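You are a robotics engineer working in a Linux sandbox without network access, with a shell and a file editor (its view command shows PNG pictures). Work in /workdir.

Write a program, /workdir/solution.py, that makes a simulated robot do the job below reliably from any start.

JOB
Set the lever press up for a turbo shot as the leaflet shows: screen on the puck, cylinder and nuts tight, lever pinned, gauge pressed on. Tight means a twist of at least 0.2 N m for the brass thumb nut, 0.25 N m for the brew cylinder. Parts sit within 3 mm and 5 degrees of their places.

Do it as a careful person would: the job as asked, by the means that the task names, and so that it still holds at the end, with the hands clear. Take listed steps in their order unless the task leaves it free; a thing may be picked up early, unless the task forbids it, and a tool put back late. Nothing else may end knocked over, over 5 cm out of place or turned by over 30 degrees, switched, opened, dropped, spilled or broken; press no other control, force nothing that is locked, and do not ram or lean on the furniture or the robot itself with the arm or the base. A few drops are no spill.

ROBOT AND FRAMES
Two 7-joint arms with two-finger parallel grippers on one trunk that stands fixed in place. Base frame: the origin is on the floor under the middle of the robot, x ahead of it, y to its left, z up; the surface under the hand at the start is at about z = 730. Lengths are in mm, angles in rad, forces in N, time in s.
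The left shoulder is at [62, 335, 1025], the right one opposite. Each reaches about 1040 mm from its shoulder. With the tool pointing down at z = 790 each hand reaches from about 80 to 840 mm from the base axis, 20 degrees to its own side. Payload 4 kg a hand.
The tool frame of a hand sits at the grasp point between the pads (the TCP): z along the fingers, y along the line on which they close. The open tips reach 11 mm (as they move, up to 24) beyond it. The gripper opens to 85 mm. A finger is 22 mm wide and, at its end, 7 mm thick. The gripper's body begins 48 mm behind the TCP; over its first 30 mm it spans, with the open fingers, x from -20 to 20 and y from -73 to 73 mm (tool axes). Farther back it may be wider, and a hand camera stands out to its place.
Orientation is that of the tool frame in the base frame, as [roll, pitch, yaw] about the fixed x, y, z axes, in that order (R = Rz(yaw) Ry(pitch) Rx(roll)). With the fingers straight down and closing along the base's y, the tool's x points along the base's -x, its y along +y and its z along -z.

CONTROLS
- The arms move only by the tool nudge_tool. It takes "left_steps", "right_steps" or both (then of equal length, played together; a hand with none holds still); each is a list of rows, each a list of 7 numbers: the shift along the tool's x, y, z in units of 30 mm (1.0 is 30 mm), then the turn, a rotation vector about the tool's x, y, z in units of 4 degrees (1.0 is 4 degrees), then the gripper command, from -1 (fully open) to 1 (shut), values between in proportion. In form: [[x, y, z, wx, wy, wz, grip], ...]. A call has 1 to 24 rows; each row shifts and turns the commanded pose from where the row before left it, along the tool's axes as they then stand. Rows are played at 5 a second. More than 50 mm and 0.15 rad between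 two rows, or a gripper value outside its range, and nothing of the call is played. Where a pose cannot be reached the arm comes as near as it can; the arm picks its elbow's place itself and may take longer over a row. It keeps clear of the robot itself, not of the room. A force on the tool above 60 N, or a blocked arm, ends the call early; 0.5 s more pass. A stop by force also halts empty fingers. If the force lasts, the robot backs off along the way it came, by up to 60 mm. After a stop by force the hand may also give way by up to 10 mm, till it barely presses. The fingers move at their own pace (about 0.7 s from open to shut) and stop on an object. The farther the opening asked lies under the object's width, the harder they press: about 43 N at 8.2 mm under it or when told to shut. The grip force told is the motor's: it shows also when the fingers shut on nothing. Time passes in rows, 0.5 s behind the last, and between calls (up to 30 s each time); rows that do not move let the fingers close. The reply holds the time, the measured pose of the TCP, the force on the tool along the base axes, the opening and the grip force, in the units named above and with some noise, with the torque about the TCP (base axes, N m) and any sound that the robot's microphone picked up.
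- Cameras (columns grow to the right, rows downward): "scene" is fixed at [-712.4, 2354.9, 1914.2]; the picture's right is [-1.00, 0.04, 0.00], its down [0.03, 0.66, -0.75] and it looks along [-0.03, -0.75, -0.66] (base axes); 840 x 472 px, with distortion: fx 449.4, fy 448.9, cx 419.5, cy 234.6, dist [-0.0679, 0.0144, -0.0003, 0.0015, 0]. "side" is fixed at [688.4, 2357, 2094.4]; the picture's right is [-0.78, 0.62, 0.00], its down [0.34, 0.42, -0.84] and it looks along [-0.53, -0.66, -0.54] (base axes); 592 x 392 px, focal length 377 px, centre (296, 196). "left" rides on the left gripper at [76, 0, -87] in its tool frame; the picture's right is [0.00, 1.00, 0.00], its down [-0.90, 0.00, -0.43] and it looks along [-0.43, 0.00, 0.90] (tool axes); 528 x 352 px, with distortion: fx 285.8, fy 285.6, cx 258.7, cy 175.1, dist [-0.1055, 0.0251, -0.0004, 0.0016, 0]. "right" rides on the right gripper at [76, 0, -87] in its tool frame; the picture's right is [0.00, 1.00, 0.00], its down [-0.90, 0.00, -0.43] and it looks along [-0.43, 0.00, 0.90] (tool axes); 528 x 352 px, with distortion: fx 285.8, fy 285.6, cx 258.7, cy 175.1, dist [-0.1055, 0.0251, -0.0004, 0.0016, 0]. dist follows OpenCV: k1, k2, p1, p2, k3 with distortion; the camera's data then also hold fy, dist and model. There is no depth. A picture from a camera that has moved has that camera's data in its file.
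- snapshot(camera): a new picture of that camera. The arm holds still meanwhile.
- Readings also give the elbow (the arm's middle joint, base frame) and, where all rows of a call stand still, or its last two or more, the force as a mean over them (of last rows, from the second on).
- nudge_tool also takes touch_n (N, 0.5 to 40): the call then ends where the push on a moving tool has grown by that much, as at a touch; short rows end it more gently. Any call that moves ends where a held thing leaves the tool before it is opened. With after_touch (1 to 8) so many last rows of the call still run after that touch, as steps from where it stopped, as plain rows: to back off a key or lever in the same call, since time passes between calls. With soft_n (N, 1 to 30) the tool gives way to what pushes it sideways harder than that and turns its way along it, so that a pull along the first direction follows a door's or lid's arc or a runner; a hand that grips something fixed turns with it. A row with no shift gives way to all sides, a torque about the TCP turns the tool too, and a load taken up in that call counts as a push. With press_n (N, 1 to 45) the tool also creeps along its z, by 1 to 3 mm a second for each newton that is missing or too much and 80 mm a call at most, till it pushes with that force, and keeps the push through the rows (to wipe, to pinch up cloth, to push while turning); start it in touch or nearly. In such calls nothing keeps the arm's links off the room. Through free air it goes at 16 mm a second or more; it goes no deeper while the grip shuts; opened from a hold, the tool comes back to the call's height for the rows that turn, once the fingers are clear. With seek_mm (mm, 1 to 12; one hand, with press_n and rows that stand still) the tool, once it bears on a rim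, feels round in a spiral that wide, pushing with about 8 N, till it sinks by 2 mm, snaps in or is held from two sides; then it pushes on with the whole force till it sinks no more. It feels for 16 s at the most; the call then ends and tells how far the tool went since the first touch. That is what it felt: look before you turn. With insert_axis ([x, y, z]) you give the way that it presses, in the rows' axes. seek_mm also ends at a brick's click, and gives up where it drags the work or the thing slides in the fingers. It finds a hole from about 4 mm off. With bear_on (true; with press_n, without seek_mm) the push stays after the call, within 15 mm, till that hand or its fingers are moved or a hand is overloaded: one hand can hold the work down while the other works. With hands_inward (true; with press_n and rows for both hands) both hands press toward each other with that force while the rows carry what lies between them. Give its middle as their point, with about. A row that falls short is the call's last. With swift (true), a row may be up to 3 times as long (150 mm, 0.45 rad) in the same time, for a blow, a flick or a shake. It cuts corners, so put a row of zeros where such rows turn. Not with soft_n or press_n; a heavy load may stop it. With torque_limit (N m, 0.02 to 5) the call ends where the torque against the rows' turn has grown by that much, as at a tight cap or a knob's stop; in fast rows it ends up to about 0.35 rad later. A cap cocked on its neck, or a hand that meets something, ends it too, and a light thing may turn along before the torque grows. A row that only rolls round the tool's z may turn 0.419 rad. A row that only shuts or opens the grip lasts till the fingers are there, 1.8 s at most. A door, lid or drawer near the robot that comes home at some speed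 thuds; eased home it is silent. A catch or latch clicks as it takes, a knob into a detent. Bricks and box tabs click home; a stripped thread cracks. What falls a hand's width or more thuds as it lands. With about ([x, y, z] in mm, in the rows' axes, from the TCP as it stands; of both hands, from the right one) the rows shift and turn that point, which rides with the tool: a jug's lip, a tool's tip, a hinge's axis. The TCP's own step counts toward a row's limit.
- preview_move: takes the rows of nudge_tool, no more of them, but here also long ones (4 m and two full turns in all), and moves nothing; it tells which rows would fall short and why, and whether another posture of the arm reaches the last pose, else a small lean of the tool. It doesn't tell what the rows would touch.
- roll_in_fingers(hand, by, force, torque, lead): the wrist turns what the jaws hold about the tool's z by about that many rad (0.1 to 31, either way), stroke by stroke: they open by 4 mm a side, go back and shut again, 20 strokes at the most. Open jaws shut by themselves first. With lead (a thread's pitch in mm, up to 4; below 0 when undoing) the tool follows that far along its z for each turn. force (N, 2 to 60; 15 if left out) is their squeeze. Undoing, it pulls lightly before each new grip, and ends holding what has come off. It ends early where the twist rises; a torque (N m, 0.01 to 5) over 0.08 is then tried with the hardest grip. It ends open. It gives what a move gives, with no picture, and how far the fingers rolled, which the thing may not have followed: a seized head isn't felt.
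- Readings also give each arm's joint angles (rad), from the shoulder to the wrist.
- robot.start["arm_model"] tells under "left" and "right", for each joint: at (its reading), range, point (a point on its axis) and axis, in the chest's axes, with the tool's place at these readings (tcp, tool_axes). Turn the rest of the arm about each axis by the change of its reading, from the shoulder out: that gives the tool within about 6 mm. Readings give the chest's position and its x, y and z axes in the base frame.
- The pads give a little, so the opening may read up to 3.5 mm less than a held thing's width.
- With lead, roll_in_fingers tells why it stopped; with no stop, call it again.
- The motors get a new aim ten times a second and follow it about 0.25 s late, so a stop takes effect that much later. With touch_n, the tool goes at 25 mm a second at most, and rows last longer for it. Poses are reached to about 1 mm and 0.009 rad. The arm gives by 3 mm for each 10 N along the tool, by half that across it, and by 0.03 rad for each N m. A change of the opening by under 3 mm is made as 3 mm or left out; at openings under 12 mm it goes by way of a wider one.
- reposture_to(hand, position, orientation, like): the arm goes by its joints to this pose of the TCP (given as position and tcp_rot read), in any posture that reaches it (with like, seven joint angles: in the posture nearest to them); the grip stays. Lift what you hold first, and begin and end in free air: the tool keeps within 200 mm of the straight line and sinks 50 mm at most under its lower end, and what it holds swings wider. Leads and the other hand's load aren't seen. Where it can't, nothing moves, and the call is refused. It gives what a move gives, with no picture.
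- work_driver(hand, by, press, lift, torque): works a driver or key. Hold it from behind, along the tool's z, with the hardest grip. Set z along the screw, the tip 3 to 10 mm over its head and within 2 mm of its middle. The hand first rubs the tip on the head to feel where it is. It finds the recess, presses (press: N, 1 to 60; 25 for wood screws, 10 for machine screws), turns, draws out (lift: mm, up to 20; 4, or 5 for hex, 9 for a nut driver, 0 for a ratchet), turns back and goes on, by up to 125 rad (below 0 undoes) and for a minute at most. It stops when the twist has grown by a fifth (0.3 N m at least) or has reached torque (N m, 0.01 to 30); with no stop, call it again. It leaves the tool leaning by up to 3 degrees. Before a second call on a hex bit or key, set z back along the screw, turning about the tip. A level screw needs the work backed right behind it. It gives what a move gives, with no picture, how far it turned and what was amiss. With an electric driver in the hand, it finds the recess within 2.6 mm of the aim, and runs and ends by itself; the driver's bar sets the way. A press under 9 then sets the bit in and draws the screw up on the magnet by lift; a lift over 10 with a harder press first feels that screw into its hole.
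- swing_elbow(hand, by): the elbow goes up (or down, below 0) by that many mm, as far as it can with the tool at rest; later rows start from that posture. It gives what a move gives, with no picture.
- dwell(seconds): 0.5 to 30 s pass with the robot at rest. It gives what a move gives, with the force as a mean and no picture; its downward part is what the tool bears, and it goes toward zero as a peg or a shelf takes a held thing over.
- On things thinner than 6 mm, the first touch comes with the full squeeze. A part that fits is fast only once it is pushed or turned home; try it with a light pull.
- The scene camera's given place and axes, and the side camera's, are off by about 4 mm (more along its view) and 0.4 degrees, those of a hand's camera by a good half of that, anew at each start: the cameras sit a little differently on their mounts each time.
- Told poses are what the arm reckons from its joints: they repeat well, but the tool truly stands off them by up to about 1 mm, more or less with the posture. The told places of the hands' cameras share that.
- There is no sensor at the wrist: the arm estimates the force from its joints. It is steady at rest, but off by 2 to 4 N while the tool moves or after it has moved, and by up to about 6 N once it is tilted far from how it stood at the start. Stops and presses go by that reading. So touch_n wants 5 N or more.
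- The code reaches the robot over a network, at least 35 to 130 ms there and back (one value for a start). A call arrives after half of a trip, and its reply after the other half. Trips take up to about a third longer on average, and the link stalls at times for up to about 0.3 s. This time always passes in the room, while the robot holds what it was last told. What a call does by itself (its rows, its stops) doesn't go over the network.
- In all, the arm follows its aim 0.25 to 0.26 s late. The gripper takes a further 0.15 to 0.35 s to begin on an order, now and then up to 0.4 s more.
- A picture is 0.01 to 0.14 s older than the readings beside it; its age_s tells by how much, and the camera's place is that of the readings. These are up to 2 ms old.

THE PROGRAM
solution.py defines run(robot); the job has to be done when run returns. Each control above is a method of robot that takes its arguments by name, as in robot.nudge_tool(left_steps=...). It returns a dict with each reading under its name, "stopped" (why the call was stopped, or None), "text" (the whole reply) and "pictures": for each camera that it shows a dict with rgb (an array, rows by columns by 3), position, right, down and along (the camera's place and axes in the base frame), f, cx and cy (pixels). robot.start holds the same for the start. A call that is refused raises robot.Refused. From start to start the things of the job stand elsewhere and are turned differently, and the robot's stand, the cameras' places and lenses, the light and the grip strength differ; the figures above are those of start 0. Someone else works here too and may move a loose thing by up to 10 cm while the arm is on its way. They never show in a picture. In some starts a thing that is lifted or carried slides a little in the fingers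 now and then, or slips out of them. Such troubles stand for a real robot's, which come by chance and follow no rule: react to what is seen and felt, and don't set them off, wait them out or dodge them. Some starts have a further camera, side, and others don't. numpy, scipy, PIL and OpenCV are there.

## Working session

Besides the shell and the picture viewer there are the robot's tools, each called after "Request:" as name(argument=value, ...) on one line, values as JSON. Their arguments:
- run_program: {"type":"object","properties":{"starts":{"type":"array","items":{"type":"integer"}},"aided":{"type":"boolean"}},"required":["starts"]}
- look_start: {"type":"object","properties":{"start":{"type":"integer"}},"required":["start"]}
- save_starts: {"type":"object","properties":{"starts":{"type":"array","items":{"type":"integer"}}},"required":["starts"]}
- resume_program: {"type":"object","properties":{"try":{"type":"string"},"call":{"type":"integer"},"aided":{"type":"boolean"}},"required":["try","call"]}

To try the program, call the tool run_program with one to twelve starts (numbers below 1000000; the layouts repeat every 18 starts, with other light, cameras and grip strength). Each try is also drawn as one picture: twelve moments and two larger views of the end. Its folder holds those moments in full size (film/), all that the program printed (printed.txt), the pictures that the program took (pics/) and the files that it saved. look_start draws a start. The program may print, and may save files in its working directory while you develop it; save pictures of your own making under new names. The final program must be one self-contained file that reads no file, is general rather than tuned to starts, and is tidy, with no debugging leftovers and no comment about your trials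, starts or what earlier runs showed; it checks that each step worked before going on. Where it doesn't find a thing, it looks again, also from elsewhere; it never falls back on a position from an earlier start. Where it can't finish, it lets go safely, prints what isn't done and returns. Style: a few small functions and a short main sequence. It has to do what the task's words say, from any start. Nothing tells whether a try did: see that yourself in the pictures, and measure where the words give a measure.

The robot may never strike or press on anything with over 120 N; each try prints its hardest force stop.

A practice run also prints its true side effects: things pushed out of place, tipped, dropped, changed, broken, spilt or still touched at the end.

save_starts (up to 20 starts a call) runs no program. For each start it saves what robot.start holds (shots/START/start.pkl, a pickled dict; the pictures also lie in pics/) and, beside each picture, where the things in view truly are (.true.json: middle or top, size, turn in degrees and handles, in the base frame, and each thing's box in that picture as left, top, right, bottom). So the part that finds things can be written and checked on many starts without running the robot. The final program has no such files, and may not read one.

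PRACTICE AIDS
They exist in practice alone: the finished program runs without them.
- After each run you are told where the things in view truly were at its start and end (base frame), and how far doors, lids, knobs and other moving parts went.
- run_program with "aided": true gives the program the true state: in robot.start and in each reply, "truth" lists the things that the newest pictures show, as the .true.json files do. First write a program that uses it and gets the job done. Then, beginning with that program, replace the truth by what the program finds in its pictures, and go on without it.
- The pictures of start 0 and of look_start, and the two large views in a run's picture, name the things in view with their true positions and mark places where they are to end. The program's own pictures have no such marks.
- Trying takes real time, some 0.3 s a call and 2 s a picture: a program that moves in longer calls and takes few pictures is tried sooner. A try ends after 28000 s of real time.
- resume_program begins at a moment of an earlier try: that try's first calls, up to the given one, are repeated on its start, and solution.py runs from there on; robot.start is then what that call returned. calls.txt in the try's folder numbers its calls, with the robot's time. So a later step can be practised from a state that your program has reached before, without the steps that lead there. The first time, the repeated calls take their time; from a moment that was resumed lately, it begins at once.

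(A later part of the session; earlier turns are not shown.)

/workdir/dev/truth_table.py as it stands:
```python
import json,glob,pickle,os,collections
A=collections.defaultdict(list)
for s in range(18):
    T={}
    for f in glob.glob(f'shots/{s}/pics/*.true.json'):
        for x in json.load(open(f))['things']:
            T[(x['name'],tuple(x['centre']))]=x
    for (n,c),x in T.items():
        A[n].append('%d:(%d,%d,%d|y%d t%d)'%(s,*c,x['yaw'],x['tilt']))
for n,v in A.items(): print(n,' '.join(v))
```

```bash
cd /workdir; cat solution.py; ls runs; python3 dev/truth_table.py | head -60
```

```text
import sys; sys.path.insert(0,'/workdir/dev')
from aid import *
def run(robot):
    robot=Rec(robot); c,P=setup(robot,71); L,R=c.hands
    c.parts.append(Part('board',at(421,-92,740)@rz(-91)))
    for h in (R,L): h.reposture(at(330,560*h.sign,1080)@rz(180)@DOWN)
    for h,names in ((L,('glass','scale','bridge','nut','base')),(R,('pin','portafilter','basket','screen','cylinder','piston','gauge','lever'))):
        for k in names:
            p=P[k];tg=apply(p.pose,np.array(CENTRE[k],float));d={'base':230,'bridge':230,'lever':210,'portafilter':190}.get(k,165)
            if k=='base': tg[2]=770
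            for el,n in ((20,1),(38,2),(70,1)):
                got=[]
                for az in sorted(range(0,360,15),key=lambda a:-h.ease(lookat(tg,a,el,d))):
                    if any(abs((az-g+180)%360-180)<70 for g in got): continue
                    for roll in (180,0):
                        T=lookat(tg,az,el,d,roll)
                        if h.ease(T)<.3 or c.clearance(h,[T])<14: continue
                        try: c.travel(h,T)
                        except Trouble as e: continue
                        robot.snapshot(camera=h.side);got.append(az);break
                    if len(got)>=n: break
                print(k,el,got)
        c.park(h)
002_start0
003_start0
004_start2
005_start2
006_start2
007_start2
009_start35
010_start35
011_start35
012_start35
013_start35
014_start71
015_start71
016_start71
017_start71
018_start71
019_start71
020_start71
021_start71
022_start71
023_start71
024_start71
025_start71
026_start71
027_start71
028_start0
028_start1
028_start2
028_start4
029_start10
029_start11
029_start12
029_start13
029_start14
029_start15
029_start3
029_start5
029_start6
029_start7
029_start8
029_start9
030_start16
030_start71
031_start71
press base 0:(319,152,822|y176 t0) 1:(462,5,822|y-90 t0) 2:(450,-52,822|y-88 t0) 3:(462,-79,822|y-91 t0) 4:(409,3,822|y-90 t0) 5:(504,-52,822|y-89 t0) 6:(442,-2,822|y-88 t0) 7:(509,7,822|y-91 t0) 8:(411,6,822|y-89 t0) 9:(545,57,822|y-88 t0) 10:(506,60,822|y17 t0) 11:(462,5,822|y-90 t0) 12:(453,29,822|y-92 t0) 13:(412,105,822|y-90 t0) 14:(520,-91,822|y-91 t0) 15:(459,-35,822|y94 t0) 16:(600,2,822|y-91 t0) 17:(413,-92,822|y-91 t0)
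slim scale 0:(290,287,747|y-90 t0) 1:(365,190,747|y-90 t0) 2:(347,130,747|y-88 t0) 3:(303,53,747|y-15 t0) 4:(267,175,747|y-64 t0) 5:(404,131,747|y-89 t0) 6:(302,142,747|y175 t0) 7:(654,25,747|y-172 t0) 8:(312,190,747|y-89 t0) 9:(414,235,747|y-65 t0) 10:(362,219,747|y-89 t0) 11:(365,190,747|y-90 t0) 12:(363,217,747|y-92 t0) 13:(315,290,747|y-90 t0) 14:(395,0,747|y-160 t0) 15:(365,140,747|y-90 t0) 16:(447,107,747|y17 t0) 17:(276,-29,747|y-30 t0)
shot glass 0:(235,443,771|y159 t0) 1:(314,276,771|y57 t0) 2:(341,320,771|y-178 t0) 3:(328,241,771|y13 t0) 4:(263,377,771|y82 t0) 5:(366,330,771|y-131 t0) 6:(312,374,771|y129 t0) 7:(354,241,771|y2 t0) 8:(298,332,771|y-111 t0) 9:(448,363,771|y149 t0) 10:(316,299,771|y-144 t0) 11:(344,384,771|y66 t0) 12:(302,378,771|y78 t0) 13:(283,405,771|y134 t0) 14:(443,206,771|y-57 t0) 15:(349,299,771|y-9 t0) 16:(450,293,771|y179 t0) 17:(335,234,771|y-43 t0)
walnut pillar 0:(491,476,795|y-90 t0) 0:(491,414,795|y-90 t0) 1:(565,380,795|y-90 t0) 1:(565,318,795|y-90 t0) 2:(541,326,795|y-88 t0) 2:(543,264,795|y-88 t0) 3:(569,295,795|y-91 t0) 3:(569,233,795|y-91 t0) 4:(512,378,795|y-90 t0) 4:(512,316,795|y-90 t0) 5:(601,324,795|y-89 t0) 5:(602,262,795|y-89 t0) 6:(530,377,795|y-88 t0) 6:(532,315,795|y-88 t0) 7:(617,380,795|y-91 t0) 7:(616,318,795|y-91 t0) 8:(510,382,795|y-89 t0) 8:(511,320,795|y-89 t0) 9:(635,436,795|y-88 t0) 9:(637,374,795|y-88 t0) 10:(559,412,795|y-89 t0) 10:(560,350,795|y-89 t0) 11:(565,380,795|y-90 t0) 11:(565,318,795|y-90 t0) 12:(570,400,795|y-92 t0) 12:(567,338,795|y-92 t0) 13:(515,480,795|y-90 t0) 13:(515,418,795|y-90 t0) 14:(632,281,795|y-91 t0) 14:(631,219,795|y-91 t0) 15:(565,330,795|y-90 t0) 15:(565,268,795|y-90 t0) 16:(708,376,795|y-91 t0) 16:(707,314,795|y-91 t0) 17:(524,281,795|y-91 t0) 17:(523,219,795|y-91 t0)
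red press bridge 0:(401,381,805|y-90 t0) 1:(475,285,805|y-90 t0) 2:(454,228,805|y-88 t0) 3:(440,212,801|y83 t7) 4:(393,320,803|y97 t10) 5:(513,228,805|y-89 t0) 6:(444,278,805|y-88 t0) 7:(506,321,803|y75 t3) 8:(421,286,805|y-89 t0) 9:(549,338,805|y-88 t0) 10:(471,316,805|y-89 t0) 11:(475,285,805|y-90 t0) 12:(476,308,805|y-92 t0) 13:(425,385,805|y-90 t0) 14:(540,188,805|y-91 t0) 15:(475,235,805|y-90 t0) 16:(617,282,805|y-91 t0) 17:(432,188,805|y-91 t0)
press portafilter 0:(358,-57,762|y70 t0) 1:(388,-170,762|y-90 t0) 2:(381,-230,762|y-88 t0) 3:(386,-253,762|y-91 t0) 4:(334,-172,762|y-90 t0) 5:(432,-229,762|y-89 t0) 6:(375,-180,762|y-88 t0) 7:(432,-167,762|y-91 t0) 8:(339,-170,762|y-89 t0) 9:(478,-120,762|y-88 t0) 10:(390,-140,762|y-89 t0) 11:(388,-170,762|y-90 t0) 12:(372,-144,762|y-92 t0) 13:(338,-70,762|y-90 t0) 14:(442,-265,762|y-91 t0) 15:(388,-220,762|y-90 t0) 16:(524,-172,762|y-91 t0) 17:(335,-265,762|y-91 t0)
tamped basket 0:(266,-167,752|y-90 t0) 1:(345,-265,752|y-90 t0) 2:(302,-344,752|y-172 t0) 3:(342,-348,752|y-91 t0) 4:(291,-267,752|y-90 t0) 5:(391,-324,752|y-89 t0) 6:(326,-286,752|y-124 t0) 7:(371,-260,752|y-169 t0) 8:(297,-265,752|y-89 t0) 9:(414,-231,752|y172 t0) 10:(334,-232,752|y148 t0) 11:(316,-270,752|y19 t0) 12:(287,-245,752|y-152 t0) 13:(295,-165,752|y-90 t0) 14:(369,-355,752|y-79 t0) 15:(345,-315,752|y-90 t0) 16:(480,-266,752|y-91 t0) 17:(290,-359,752|y-91 t0)
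small puck screen 0:(265,-259,753|y-90 t0) 1:(345,-357,753|y-90 t0) 2:(344,-418,753|y-88 t0) 3:(341,-440,753|y-91 t0) 4:(291,-359,753|y-90 t0) 5:(392,-416,753|y-89 t0) 6:(340,-369,753|y-88 t0) 7:(386,-353,753|y-91 t0) 8:(297,-357,753|y-89 t0) 9:(441,-308,753|y-88 t0) 10:(350,-328,753|y-89 t0) 11:(345,-357,753|y-90 t0) 12:(322,-329,753|y-92 t0) 13:(295,-257,753|y-90 t0) 14:(395,-451,753|y-91 t0) 15:(345,-407,753|y-90 t0) 16:(479,-358,753|y-91 t0) 17:(288,-451,753|y-91 t0)
press piston 0:(502,-292,783|y133 t0) 1:(352,-439,777|y70 t18) 2:(480,-552,748|y-93 t98) 3:(467,-451,783|y105 t0) 4:(456,-441,777|y179 t19) 5:(523,-458,783|y-131 t0) 6:(481,-362,783|y153 t0) 7:(475,-491,748|y-167 t98) 8:(546,-396,783|y171 t0) 9:(520,-347,783|y172 t0) 10:(478,-337,783|y130 t0) 11:(482,-409,783|y76 t0) 12:(403,-364,783|y-66 t0) 13:(427,-288,783|y-140 t0) 14:(497,-504,783|y143 t0) 15:(485,-452,783|y-141 t0) 16:(570,-411,783|y99 t0) 17:(388,-459,783|y-91 t0)
press lever 0:(548,-64,748|y119 t11) 1:(572,-209,759|y-90 t0) 2:(566,-263,759|y-88 t0) 3:(641,-312,742|y-76 t150) 4:(551,-213,753|y-68 t19) 5:(617,-265,759|y-89 t0) 6:(561,-212,759|y-88 t0) 7:(615,-209,759|y-91 t0) 8:(555,-203,751|y-114 t6) 9:(712,-122,741|y-88 t158) 10:(575,-177,759|y-89 t0) 11:(572,-209,759|y-90 t0) 12:(555,-190,759|y-92 t0) 13:(576,-53,751|y-178 t0) 14:(695,-373,747|y176 t6) 15:(572,-259,759|y-90 t0) 16:(733,-235,751|y156 t0) 17:(518,-308,759|y-91 t0)
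hinge pin 0:(260,43,751|y-90 t0) 1:(295,43,748|y-21 t0) 2:(336,40,748|y109 t0) 3:(336,-74,748|y-52 t0) 4:(550,-84,748|y-88 t0) 6:(602,63,738|y23 t67) 7:(361,57,748|y59 t0) 8:(296,126,748|y-151 t0) 9:(443,137,748|y33 t0) 10:(323,86,748|y-16 t0) 11:(600,42,748|y-132 t0) 12:(562,0,748|y6 t0) 13:(295,193,748|y-85 t0) 14:(698,-143,738|y-176 t149) 15:(344,63,748|y92 t0) 16:(433,-64,748|y47 t67)
brass thumb nut 0:(518,367,747|y72 t0) 0:(525,158,747|y-66 t0) 1:(491,432,744|y-145 t36) 1:(585,9,747|y-103 t0) 2:(583,214,747|y-148 t0) 2:(335,-139,747|y36 t0) 3:(541,145,747|y44 t0) 3:(572,67,747|y118 t0) 4:(527,432,743|y85 t28) 4:(555,-30,747|y79 t0) 5:(654,322,744|y159 t33) 5:(617,94,747|y-101 t0) 6:(593,218,742|y10 t25) 6:(555,161,747|y-144 t0) 7:(405,364,747|y67 t0) 7:(549,166,747|y150 t0) 8:(517,261,747|y-129 t0) 8:(541,118,747|y157 t0) 9:(450,439,747|y80 t0) 9:(382,141,747|y-115 t0) 10:(559,453,747|y-15 t0) 10:(567,220,747|y-89 t0) 11:(617,401,744|y38 t37) 11:(340,97,747|y-113 t0) 12:(347,285,747|y169 t0) 12:(613,83,743|y161 t28) 13:(347,506,747|y165 t0) 13:(225,249,742|y-78 t22) 14:(557,336,743|y143 t30) 14:(630,42,747|y-30 t0) 15:(596,-46,747|y-170 t0) 16:(510,401,747|y-176 t0) 16:(500,-28,747|y10 t0) 17:(338,114,747|y-30 t0) 17:(557,-7,747|y-170 t0)
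brew cylinder 0:(366,-170,768|y-90 t0) 1:(503,-289,768|y-176 t0) 2:(441,-325,768|y-88 t0) 3:(464,-353,768|y-99 t0) 4:(391,-269,768|y-90 t0) 5:(542,-334,768|y-46 t0) 6:(467,-258,768|y-87 t0) 7:(556,-263,768|y-179 t0) 8:(400,-283,768|y-14 t0) 9:(538,-215,768|y-88 t0) 10:(502,-245,768|y134 t0) 11:(497,-271,768|y-134 t0) 12:(426,-243,768|y-92 t0) 13:(458,-167,768|y9 t0) 14:(497,-363,768|y-91 t0) 15:(445,-317,768|y-90 t0) 16:(580,-270,768|y-91 t0) 17:(390,-363,768|y-91 t0)
pressure gauge 0:(505,-211,751|y-115 t0) 1:(548,-425,746|y-170 t48) 2:(498,-399,751|y156 t0) 3:(528,-490,751|y-4 t0) 4:(506,-369,751|y-90 t0) 5:(656,-447,751|y52 t0) 6:(585,-398,751|y-123 t0) 7:(574,-409,751|y162 t0) 8:(460,-412,751|y141 t0) 9:(661,-370,742|y86 t5) 10:(612,-328,751|y135 t0) 11:(595,-361,751|y89 t0) 12:(501,-359,751|y0 t0) 13:(557,-178,751|y139 t0) 14:(596,-493,751|y-174 t0) 15:(569,-451,751|y73 t0) 16:(665,-326,751|y27 t0) 17:(324,-522,742|y-157 t5)
press parts board 5:(492,-53,746|y-89 t0) 15:(450,-45,746|y-90 t0) 17:(401,-92,746|y-91 t0)
```

```bash
cd /workdir; for d in runs/01[4-9]_* runs/02[0-7]_*; do echo "== $d $(wc -l < $d/printed.txt)"; done; grep -h -E "turn|twist|tight" runs/019*/printed.txt runs/020*/printed.txt | cut -c1-200 | tail -40
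```

```text
== runs/014_start71 99
== runs/015_start71 35
== runs/016_start71 27
== runs/017_start71 19
== runs/018_start71 19
== runs/019_start71 30
== runs/020_start71 16
== runs/021_start71 20
== runs/022_start71 22
== runs/023_start71 16
== runs/024_start71 12
== runs/025_start71 32
== runs/026_start71 21
== runs/027_start71 30
turn0 0.0|r t=214 p=[419.6 -90.1 954.8] yaw=43 F=[ 1.7 -0.5  2.4] T=[ 0.17  0.1  -0.07] w=57.5 g=40  
turn1 0.4|r t=219 p=[419.2 -90.7 954.2] yaw=42 F=[ 0.5 -1.6  1.7] T=[ 0.13 -0.02 -0.08] w=58.1 g=39  
turn2 0.7|r t=225 p=[419.9 -90.6 953.9] yaw=42 F=[-0.7  0.  -1.2] T=[ 0.02 -0.29 -0.07] w=57.1 g=40  
turn0|r t=231 p=[420.1 -91.4 958.5] yaw=1 F=[-3.8 -0.8 -3.6] T=[ 0.14  0.2  -0.06] w=57.1 g=37 STOP in row 5 (right hand): the torque grew by the amount asked; the commanded pose is  
```

```bash
cd /workdir; for n in 023 024 026 027; do echo "== $n"; cut -c1-260 runs/${n}_start71/printed.txt | tail -22; done
```

```text
== 023
plan lever right 0.38 0.0s 3.421768773114898e-17
grip lever|r t=292 p=[ 518.4 -299.8  773.6] yaw=89 F=[ 0.6 -1.   1.8] T=[0.24 0.16 0.13] w=22.4 g=40  
lifted|r t=294 p=[ 518.  -300.3  834.1] yaw=89 F=[ 0.4  0.3 -0.2] T=[ 0.02  0.12 -0.08] w=22.4 g=40  
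   truth press lever [518.0, -309.0, 819.0] -91.0 0 [808.0, 831.0]
   sync lever [-0.43 -0.83  0.19] 0 -91.0
   truth press lever [420.0, -136.0, 1002.0] -91.0 0 [991.0, 1013.0]
touch dz -0.7|r t=302 p=[ 421.  -127.9  994.2] yaw=89 F=[-0.3 -0.9  0.7] T=[ 0.01  0.07 -0.03] w=22.4 g=40 STOP in row 13 (right hand): the force on the tool changed by as much as was asked; the 
   truth press piston [421.0, -92.0, 956.0] -46.0 0 [913.0, 999.0]
   truth press lever [421.0, -137.0, 979.0] -91.0 0 [968.0, 991.0]
the left hand has no room at its goal
the left hand has no room at its goal
the left hand has no room at its goal
open|r t=303 p=[ 421.  -127.8  994.1] yaw=89 F=[-0.1 -0.4 -0.1] T=[-0.03  0.07 -0.01] w=29.6 g=0  heard: thud
   truth press lever [516.0, -135.0, 751.0] -103.0 7 [739.0, 763.0]
   truth press lever [511.0, -133.0, 751.0] -105.0 22 [737.0, 765.0]
   truth press lever [511.0, -133.0, 751.0] -105.0 22 [737.0, 765.0]
== 024
Traceback (most recent call last):
  File "solution.py", line 7, in run
    l,Tp=fetch(c,P['pin'],[H@at(0,y,0) for y in (-4,-40)],[L],up=50);snap(l,'pin')
         ~~~~~^^^^^^^^^^^^^^^^^^^^^^^^^^^^^^^^^^^^^^^^^^^^^^^^^^^^^^
  File "/workdir/dev/aid.py", line 115, in fetch
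    t=time.time();pl=choose(c,p,places,hands,styles);h=pl.hand;g=pl.grasp
                                                       ^^^^^^^
AttributeError: 'NoneType' object has no attribute 'hand'
== 026
plan lever right 1.49 0.0s 180.0
grip lever|r t=313 p=[ 518.5 -307.4  772.1] yaw=-91 F=[2.4 0.2 1.4] T=[-0.21  0.3  -0.06] w=22.4 g=40  
lifted|r t=314 p=[ 518.  -307.6  832.2] yaw=-91 F=[ 1.2 -0.7 -0.9] T=[ 0.18  0.36 -0.32] w=22.4 g=40  
   truth press lever [518.0, -308.0, 819.0] -91.0 0 [808.0, 830.0]
plan pin left 0.46 0.0s 90.0
grip pin|l t=322 p=[328.   63.9 766. ] yaw=0 F=[ 0.9 -0.7  1.7] T=[0.11 0.1  0.06] w=15.6 g=40  
lifted|l t=323 p=[327.7  64.3 825.7] yaw=-0 F=[ 0.9 -1.   0.8] T=[ 0.08  0.13 -0.23] w=15.6 g=40  
   truth hinge pin [310.0, 64.0, 808.0] 90.0 65 [797.0, 818.0]
   sync lever [ 0.17 -0.23 -0.22] 1 -91.0
touch dz -0.4|r t=332 p=[ 420.6 -136.5  992.5] yaw=-91 F=[1.4 0.6 1.2] T=[-0.08  0.36 -0.01] w=22.4 g=40 STOP in row 13 (right hand): the force on the tool changed by as much as was asked; the 
   truth press piston [421.0, -92.0, 956.0] -46.0 0 [913.0, 999.0]
   truth press lever [421.0, -137.0, 979.0] -91.0 1 [967.0, 991.0]
   sync pin [-0.03 -0.29  0.34] 65 -91.0
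   truth hinge pin [385.0, -39.0, 980.0] -91.0 65 [969.0, 990.0]
|l t=340 p=[367.5 -37.6 997.5] yaw=179 F=[-1.6 -1.5  0.5] T=[ 0.08 -0.12  0.02] w=15.6 g=40  
[-1.0, 0.0, 0.0]
seek|l t=345 p=[405.2 -37.9 999. ] yaw=179 F=[-1.3  0.3  1.6] T=[-0.12  0.08 -0.08] w=15.6 g=40 STOP in row 3 (left hand): it sank and bears again, or is held from two sides; the comm the left tool went since the first touch: [23.8, -0.7, 0.4] / 
|r t=332 p=[ 420.6 -136.5  992.5] yaw=-91 F=[1.4 0.6 1.2] T=[-0.08  0.36 -0.01] w=22.4 g=40 STOP in row 13 (right hand): the force on the tool changed by as much as was asked; the 
   truth press base [413.0, -92.0, 822.0] -91.0 0 [740.0, 903.0]
   truth press lever [423.0, -138.0, 980.0] -93.0 0 [969.0, 992.0]
   truth hinge pin [423.0, -39.0, 981.0] -89.0 64 [970.0, 992.0]
== 027
   sync gauge [-1.54 -0.94 -2.38] 5 -91.0
   truth press piston [421.0, -92.0, 956.0] -46.0 0 [913.0, 999.0]
   truth pressure gauge [420.0, -93.0, 1010.0] -90.0 4 [997.0, 1023.0]
touch dz 5.2|r t=374 p=[ 421.9  -91.9 1024.6] yaw=29 F=[ 0.  -1.4  1.7] T=[ 0.2   0.03 -0.08] w=40.5 g=39 STOP in row 6 (right hand): the force on the tool changed by as much as was asked; the  
   truth pressure gauge [421.0, -92.0, 1004.0] -90.0 4 [991.0, 1017.0]
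press6|r t=376 p=[ 421.6  -91.8 1024.2] yaw=29 F=[ 0.2 -1.7  5.1] T=[ 0.14 -0.03 -0.11] w=40.5 g=39  
   truth pressure gauge [420.0, -92.0, 1003.0] -90.0 4 [991.0, 1016.0]
press10|r t=378 p=[ 421.9  -91.7 1023.5] yaw=29 F=[ 0.8 -1.4  9.2] T=[ 0.03  0.08 -0.07] w=40.5 g=40  
   truth pressure gauge [421.0, -92.0, 1003.0] -90.0 4 [990.0, 1016.0]
press15|r t=381 p=[ 422.4  -91.7 1022.1] yaw=29 F=[ 1.  -2.7 13.9] T=[ 0.08  0.12 -0.01] w=40.5 g=40  heard: snap
   truth pressure gauge [421.0, -92.0, 1002.0] -90.0 4 [989.0, 1014.0]
press20|r t=383 p=[ 422.2  -91.5 1022.1] yaw=29 F=[ 1.  -3.  19.2] T=[ 0.02  0.15 -0.02] w=40.5 g=39  
   truth pressure gauge [421.0, -92.0, 1001.0] -90.0 3 [989.0, 1014.0]
press30|r t=385 p=[ 422.3  -91.  1021.1] yaw=29 F=[-0.5 -4.6 29.1] T=[ 0.18  0.2  -0.05] w=39.4 g=39  
   truth pressure gauge [422.0, -91.0, 1001.0] -90.0 0 [990.0, 1013.0]
press40|r t=387 p=[ 423.3  -90.6 1009.1] yaw=29 F=[-1.4 -4.8 37.5] T=[ 0.06  0.12 -0.1 ] w=39.1 g=36  
   truth pressure gauge [422.0, -91.0, 1001.0] -86.0 0 [990.0, 1013.0]
open|r t=390 p=[ 422.9  -90.9 1009.2] yaw=29 F=[ 0.4 -0.9  0.7] T=[ 0.11  0.08 -0.08] w=54.7 g=0  
   truth press piston [421.0, -92.0, 956.0] -45.0 0 [913.0, 999.0]
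   truth press lever [422.0, -137.0, 979.0] -90.0 2 [965.0, 993.0]
   truth hinge pin [417.0, -38.0, 981.0] -90.0 66 [971.0, 991.0]
   truth pressure gauge [421.0, -92.0, 1002.0] -86.0 0 [991.0, 1013.0]
```

```bash
cd /workdir; for n in 016 017 021 022; do echo "== $n"; grep -v "^\[" runs/${n}_start71/printed.txt | cut -c1-170 | tail -22; done; grep -v "^\[" runs/014_start71/printed.txt | cut -c1-150 | head -50
```

```text
== 016
open|r t=139 p=[352.8 -91.7 905.5] yaw=-1 F=[ 0.1 -0.7  1.1] T=[ 0.1   0.08 -0.06] w=32.6 g=0  
   truth press portafilter [366.0, -92.0, 885.0] -91.0 1 [862.0, 909.0]
grip basket|r t=148 p=[ 290.8 -359.5  778.5] yaw=-1 F=[-0.1 -0.2  0.7] T=[ 0.03  0.17 -0.06] w=59.2 g=40  
lifted|r t=149 p=[ 290.  -359.3  828.3] yaw=-1 F=[ 1.  -0.6 -0.6] T=[ 0.01  0.19 -0.22] w=59.2 g=39  
   truth tamped basket [290.0, -359.0, 801.0] -91.0 0 [790.0, 813.0]
Traceback (most recent call last):
  File "solution.py", line 11, in run
    put(c,h,B@at(0,0,zp+44-19)@inv(h.hold),59.4,up=35,deep=8,margin=8)
    ~~~^^^^^^^^^^^^^^^^^^^^^^^^^^^^^^^^^^^^^^^^^^^^^^^^^^^^^^^^^^^^^^^
  File "/workdir/dev/aid.py", line 85, in put
    c.travel(h,raised(T,up)); H=h.hold; sync(h); T=T@H@inv(h.hold); h.slide(raised(T,min(up,8)),10); h.slide(raised(T,-deep),2,touch_n=6); say(h,'down dz=%.1f'%(h.pose[2,
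    ~~~~~~~~^^^^^^^^^^^^^^^^
  File "/workdir/src/e_cell.py", line 65, in travel
    stopped = hand.follow(self.way(hand, goal, 32 if hand.load else 45))
                          ~~~~~~~~^^^^^^^^^^^^^^^^^^^^^^^^^^^^^^^^^^^^^
  File "/workdir/src/e_cell.py", line 62, in way
    raise Trouble(f"the {hand.side} hand finds no free way")
load.Trouble: the right hand finds no free way
== 017
plan portafilter right 0.68 0.0s -90.0
grip portafilter|r t=130 p=[ 323.  -264.9  778.5] yaw=-1 F=[ 0.8 -0.7  0.3] T=[0.26 0.09 0.12] w=21.1 g=40  
lifted|r t=131 p=[ 323.3 -265.1  829. ] yaw=-1 F=[-0.3 -0.2 -3.5] T=[ 0.25  0.17 -0.05] w=21.1 g=40  
   sync portafilter [ 0.09 -0.29 -0.12] 0 -91.0
down dz=0.8|r t=138 p=[354.9 -91.2 902.5] yaw=-1 F=[-0.1 -1.4 -0.5] T=[ 0.23  0.27 -0.1 ] w=21.1 g=40 STOP in row 7 (right hand): the force on the tool changed by as much
open|r t=140 p=[354.7 -91.2 902.6] yaw=-1 F=[ 0.  -0.9  1. ] T=[ 0.2   0.14 -0.05] w=32.6 g=0  
   truth press portafilter [367.0, -91.0, 886.0] -91.0 0 [863.0, 908.0]
Traceback (most recent call last):
  File "solution.py", line 7, in run
    h,T=fetch(c,P['basket'],[B@at(0,0,zp+44-12)],[R]);put(c,h,T,59.4,up=25,deep=8,margin=8)
        ~~~~~^^^^^^^^^^^^^^^^^^^^^^^^^^^^^^^^^^^^^^^^
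  File "/workdir/dev/aid.py", line 115, in fetch
    t=time.time();pl=choose(c,p,places,hands,styles);h=pl.hand;g=pl.grasp
                                                       ^^^^^^^
AttributeError: 'NoneType' object has no attribute 'hand'
== 021
89.00000000000001 42.1123979421155
turn0|r t=232 p=[419.9 -90.7 955. ] yaw=51 F=[ 0.5 -0.9  3.1] T=[-0.07 -0.21 -0.1 ] w=57.5 g=40  
    [('portafilter', [366.0, -90.0, 886.0], -91.0, 0, [864.0, 908.0]), ('cylinder', [420.0, -91.0, 930.0], 74.0, 0, [902.0, 958.0])]
turn1|r t=238 p=[419.4 -90.  953.4] yaw=51 F=[ 1.8 -1.8  1.1] T=[ 0.19  0.08 -0.13] w=57.1 g=39  
    [('portafilter', [365.0, -90.0, 886.0], -91.0, 0, [863.0, 908.0]), ('cylinder', [419.0, -91.0, 929.0], -3.0, 0, [901.0, 957.0])]
turn2|r t=243 p=[420.  -89.  953.1] yaw=94 F=[0.4 2.  0.8] T=[-0.04  0.07 -0.81] w=58.1 g=40 STOP in row 4 (right hand): the torque grew by the amount asked; the commande
    [('portafilter', [367.0, -93.0, 886.0], -88.0, 0, [863.0, 908.0]), ('cylinder', [420.0, -91.0, 929.0], -22.0, 0, [900.0, 957.0])]
   truth press portafilter [367.0, -93.0, 886.0] -88.0 0 [863.0, 908.0]
   truth brew cylinder [420.0, -91.0, 929.0] -22.0 0 [900.0, 957.0]
more|r t=244 p=[419.9 -90.1 953. ] yaw=93 F=[0.6 0.3 0.5] T=[ 0.01  0.07 -0.09] w=58.1 g=40  
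    [('base', [413.0, -92.0, 822.0], -91.0, 0, [740.0, 903.0]), ('portafilter', [366.0, -93.0, 886.0], -90.0, 1, [863.0, 908.0]), ('cylinder', [420.0, -92.0, 929.0], -23.
more|r t=245 p=[419.9 -90.3 952.9] yaw=90 F=[-0.3 -1.2  0.7] T=[-0.05  0.07 -0.05] w=58.1 g=39  
    [('base', [413.0, -92.0, 822.0], -91.0, 0, [740.0, 903.0]), ('portafilter', [366.0, -90.0, 886.0], -93.0, 0, [863.0, 908.0]), ('cylinder', [420.0, -92.0, 929.0], -26.
more|r t=246 p=[420.1 -90.6 953. ] yaw=88 F=[ 0.7 -2.   0.8] T=[0.01 0.05 0.44] w=58.1 g=39  
    [('base', [413.0, -92.0, 822.0], -91.0, 0, [740.0, 903.0]), ('portafilter', [366.0, -89.0, 886.0], -94.0, 0, [863.0, 908.0]), ('cylinder', [420.0, -93.0, 929.0], -28.
more|r t=248 p=[420.4 -89.2 953.1] yaw=84 F=[0.8 1.2 1.3] T=[0.12 0.01 0.28] w=57.5 g=39  
    [('base', [413.0, -92.0, 822.0], -91.0, 0, [740.0, 903.0]), ('portafilter', [366.0, -89.0, 886.0], -94.0, 0, [863.0, 908.0]), ('cylinder', [420.0, -93.0, 929.0], -28.
|r t=249 p=[420.  -90.2 953.2] yaw=84 F=[-0.1 -0.8  1.3] T=[ 0.04  0.17 -0.09] w=68.3 g=0  
   truth press portafilter [366.0, -89.0, 886.0] -94.0 0 [864.0, 908.0]
   truth brew cylinder [420.0, -93.0, 929.0] -28.0 0 [901.0, 957.0]
== 022
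plan piston right 0.03 0.0s -59.99999999999999
grip piston|r t=258 p=[ 387.5 -459.   825.7] yaw=-16 F=[-0.3 -0.5  1.5] T=[ 0.21  0.01 -0.04] w=10.9 g=40  
lifted|r t=260 p=[ 388.2 -459.3  886.2] yaw=-16 F=[ 0.6 -0.1 -0.1] T=[ 0.    0.15 -0.15] w=10.9 g=40  
   truth press piston [389.0, -460.0, 843.0] -92.0 0 [800.0, 887.0]
   sync piston [ 0.64  0.15 -0.9 ] 0 -46.0
touch|r t=272 p=[420.1 -92.7 998.3] yaw=29 F=[-0.5 -0.8  2.1] T=[ 0.18 -0.1   0.02] w=10.9 g=40 STOP in row 4 (right hand): the force on the tool changed by as much as wa
   truth press piston [420.0, -92.0, 956.0] -46.0 0 [913.0, 999.0]
press6|r t=274 p=[420.2 -92.6 998.3] yaw=29 F=[-0.6 -0.9  4.4] T=[ 0.18 -0.1   0.02] w=10.9 g=40  
   truth press piston [420.0, -92.0, 956.0] -46.0 0 [913.0, 999.0]
   truth brew cylinder [420.0, -93.0, 929.0] -28.0 0 [901.0, 957.0]
press12|r t=276 p=[420.5 -92.5 998.3] yaw=29 F=[-1.2 -1.9  9.9] T=[ 0.22 -0.03  0.05] w=10.9 g=40  
   truth press piston [421.0, -92.0, 956.0] -46.0 0 [913.0, 999.0]
   truth brew cylinder [421.0, -93.0, 929.0] -28.0 0 [901.0, 957.0]
press20|r t=279 p=[420.9 -92.3 998.3] yaw=29 F=[-2.1 -2.2 19.4] T=[0.14 0.   0.01] w=10.9 g=40  
   truth press piston [421.0, -92.0, 956.0] -46.0 0 [913.0, 999.0]
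   truth brew cylinder [421.0, -93.0, 929.0] -28.0 0 [900.0, 957.0]
press30|r t=281 p=[421.5 -91.9 996.9] yaw=29 F=[-3.2 -4.6 29.6] T=[ 0.22 -0.06 -0.03] w=10.9 g=40  
   truth press piston [422.0, -92.0, 956.0] -46.0 0 [912.0, 999.0]
   truth brew cylinder [421.0, -92.0, 929.0] -28.0 0 [900.0, 957.0]
open|r t=283 p=[421.9 -92.1 996.9] yaw=29 F=[-0.6  0.3  1. ] T=[ 0.01 -0.13  0.  ] w=25.5 g=0  
   truth press piston [421.0, -92.0, 956.0] -46.0 0 [913.0, 999.0]
   truth brew cylinder [420.0, -93.0, 929.0] -28.0 0 [901.0, 957.0]
grip scale|l t=22 p=[275.3 -30.  765.4] yaw=60 F=[-1.   0.6  1.8] T=[-0.09 -0.06  0.07] w=58.1 g=39  
lifted|l t=24 p=[275.7 -30.2 815.6] yaw=60 F=[ 0.1 -0.5 -1.1] T=[-0.04  0.08 -0.12] w=58.1 g=39  
   sync scale [ 1.23 -0.74 -1.6 ] 0 -91.0
down dz=3.7|l t=30 p=[409.3 -93.1 793.5] yaw=-1 F=[ 0.7 -0.2  1.1] T=[0.06 0.08 0.01] w=58.1 g=40 STOP in row 7 (left hand): the force on the tool cha
open|l t=31 p=[408.4 -93.  793.5] yaw=-1 F=[ 0.3 -0.4  1. ] T=[ 0.11  0.07 -0.03] w=70.4 g=0  
   truth slim scale [410.0, -93.0, 775.0] -91.0 4 [764.0, 786.0]
grip glass|l t=41 p=[334.8 234.2 795.4] yaw=-1 F=[0.4 0.1 0.4] T=[-0.01  0.13  0.15] w=52.7 g=39  
lifted|l t=42 p=[334.8 234.5 855.3] yaw=-1 F=[ 0.7 -0.4 -0.2] T=[ 0.07  0.07 -0.09] w=52.7 g=39  
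   sync glass [-1.05 -0.26 -0.45] 0 -43.0
down dz=4.0|l t=50 p=[420.2 -91.9 838.4] yaw=-1 F=[-1.3  1.2  0.4] T=[-0.11 -0.18 -0.09] w=52.7 g=40 STOP in row 6 (left hand): the force on the tool 
open|l t=51 p=[420.2 -91.9 838.4] yaw=-1 F=[-1.2  0.8 -0.1] T=[-0.09 -0.18 -0.11] w=64.9 g=0  
   truth shot glass [418.0, -90.0, 814.0] -44.0 4 [780.0, 847.0]
grip pillar|l t=60 p=[524.  280.6 844.2] yaw=-1 F=[0.  0.2 0.8] T=[-0.16 -0.02  0.  ] w=21.1 g=40  
lifted|l t=61 p=[523.8 281.1 899.2] yaw=-1 F=[0.8 0.4 2.4] T=[-0.15  0.15 -0.24] w=21.1 g=39  
   sync pillar [-0.45 -0.77 -0.18] 0 -91.0
on|l t=68 p=[423.5   7.2 986. ] yaw=-1 F=[-0.1  0.3  1. ] T=[-0.09 -0.01  0.03] w=21.1 g=40  
down|l t=72 p=[423.4   7.8 868.1] yaw=-1 F=[ 0.9 -0.8  1.1] T=[0.12 0.14 0.1 ] w=21.1 g=40 STOP in row 6 (left hand): the force on the tool changed by
open|l t=73 p=[423.4   7.8 868. ] yaw=-1 F=[ 0.8 -0.9  0.9] T=[0.12 0.08 0.09] w=33.3 g=0  
grip pillar|l t=82 p=[522.6 219.1 843.9] yaw=-1 F=[-0.1  0.2  0.8] T=[-0.05  0.01 -0.03] w=21.1 g=40  
lifted|l t=83 p=[522.5 219.3 898.9] yaw=-1 F=[-0.4 -0.5  0. ] T=[-0.02 -0.05 -0.15] w=21.1 g=40  
   sync pillar [-1.2  -0.48 -0.38] 0 -91.0
on|l t=90 p=[ 419.  -192.3  985.4] yaw=-1 F=[-0.9  0.6  0.4] T=[-0.19 -0.13  0.01] w=21.1 g=40  
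down|l t=94 p=[ 419.1 -192.   867.8] yaw=-1 F=[0.9 0.6 2.8] T=[-0.17  0.07  0.06] w=21.1 g=40 STOP in row 6 (left hand): the force on the tool changed
open|l t=95 p=[ 419.1 -192.   867.8] yaw=-1 F=[1.1 0.6 2.7] T=[-0.19  0.1   0.04] w=33.3 g=0  
grip bridge|l t=104 p=[432.3 241.6 855.3] yaw=-1 F=[-0.2  1.1  1.2] T=[-0.12 -0.18  0.03] w=16.0 g=39  
lifted|l t=106 p=[432.6 241.4 911.3] yaw=-1 F=[ 0.5  0.4 -1.7] T=[-0.02  0.03  0.01] w=16.0 g=40  
   sync bridge [-0.79 -1.32 -0.31] 0 -91.0
touch|l t=116 p=[421.  -38.2 981.6] yaw=-1 F=[-0.1  0.2 -1.6] T=[ 0.21 -0.04  0.14] w=16.0 g=40 STOP in row 4 (left hand): the force on the tool chang
open|l t=117 p=[420.9 -39.1 981.8] yaw=-1 F=[-1.  -0.1  0.7] T=[ 0.07 -0.02  0.06] w=28.6 g=0  
   truth red press bridge [421.0, -93.0, 931.0] -91.0 0 [874.0, 987.0]
grip nut|l t=126 p=[337.5 113.5 765.6] yaw=-1 F=[-0.4 -0.1  1.3] T=[-0.02 -0.13  0.04] w=26.9 g=40  
lifted|l t=127 p=[337.7 113.7 816.3] yaw=-1 F=[-0.3  0.7 -0.2] T=[-0.16 -0.11 -0.16] w=26.9 g=40  
   sync nut [-0.7  -0.45 -0.06] 0 -91.0
seek|l t=139 p=[ 419.1 -191.   918.9] yaw=-61 F=[ 0.3 -0.4  1.7] T=[-0.05 -0.04  0.12] w=26.9 g=40 STOP in row 3 (left hand): it sank and bears again,
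   truth brass thumb nut [419.0, -192.0, 900.0] -91.0 0 [893.0, 907.0]
turn0|l t=146 p=[ 419.2 -191.3  918.4] yaw=-161 F=[-1.4  2.   5.2] T=[ 0.05 -0.07  0.09] w=27.5 g=40  
turn1|l t=155 p=[ 419.2 -191.4  916.9] yaw=-161 F=[-1.4  1.2  3.1] T=[ 0.21 -0.11  0.01] w=26.9 g=40  
turn2|l t=164 p=[ 419.2 -191.4  915.9] yaw=-161 F=[-0.6  0.2  4.1] T=[-0.07 -0.01  0.  ] w=27.5 g=40  
turn3|l t=173 p=[ 419.7 -191.1  914.5] yaw=-161 F=[ 0.4 -0.3  3.2] T=[ 0.01  0.04 -0.15] w=27.9 g=40  
turn4|l t=182 p=[ 419.8 -191.4  912.5] yaw=-161 F=[ 0.  -0.6  0.1] T=[-0.02  0.11  0.06] w=27.2 g=40  
turn5|l t=190 p=[ 419.2 -191.4  911.5] yaw=-161 F=[-0.9  0.7  2.6] T=[-0.07  0.04 -0.05] w=27.5 g=40  
turn6|l t=199 p=[ 419.2 -191.3  910.7] yaw=-161 F=[-0.9  0.4  2.8] T=[-0.12  0.18  0.06] w=27.9 g=40  
turn7|l t=209 p=[ 419.4 -191.6  909.8] yaw=-160 F=[ 0.1 -0.9  5. ] T=[0.23 0.06 0.12] w=27.2 g=40  
turn8|l t=218 p=[ 419.1 -191.7  909.8] yaw=-161 F=[-1.  -0.7  4.9] T=[ 0.34 -0.01  0.  ] w=27.5 g=40  
turn9|l t=226 p=[ 418.3 -192.   909.6] yaw=-160 F=[0.4 0.2 8.1] T=[0.11 0.07 0.07] w=27.9 g=40  
turn10|l t=236 p=[ 415.4 -192.8  909.8] yaw=-160 F=[-2.9 -0.9  8.3] T=[0.1  0.16 0.2 ] w=27.9 g=40  
turn11|l t=246 p=[ 420.1 -190.9  904.9] yaw=-161 F=[ 0.  -0.4  1.2] T=[ 0.09  0.04 -0.05] w=0.0 g=28  
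turn12|l t=255 p=[ 419.7 -191.4  905.1] yaw=-161 F=[ 0.9 -0.1  0. ] T=[-0.02  0.19 -0.05] w=0.0 g=31  
turn13|l t=263 p=[ 419.7 -191.   904.9] yaw=-161 F=[0.  0.  0.8] T=[-0.02  0.   -0.08] w=0.0 g=32  
turn14|l t=272 p=[ 419.4 -191.   905.1] yaw=-161 F=[-0.1 -0.8  0.7] T=[ 0.19  0.06 -0.03] w=0.0 g=32  
```

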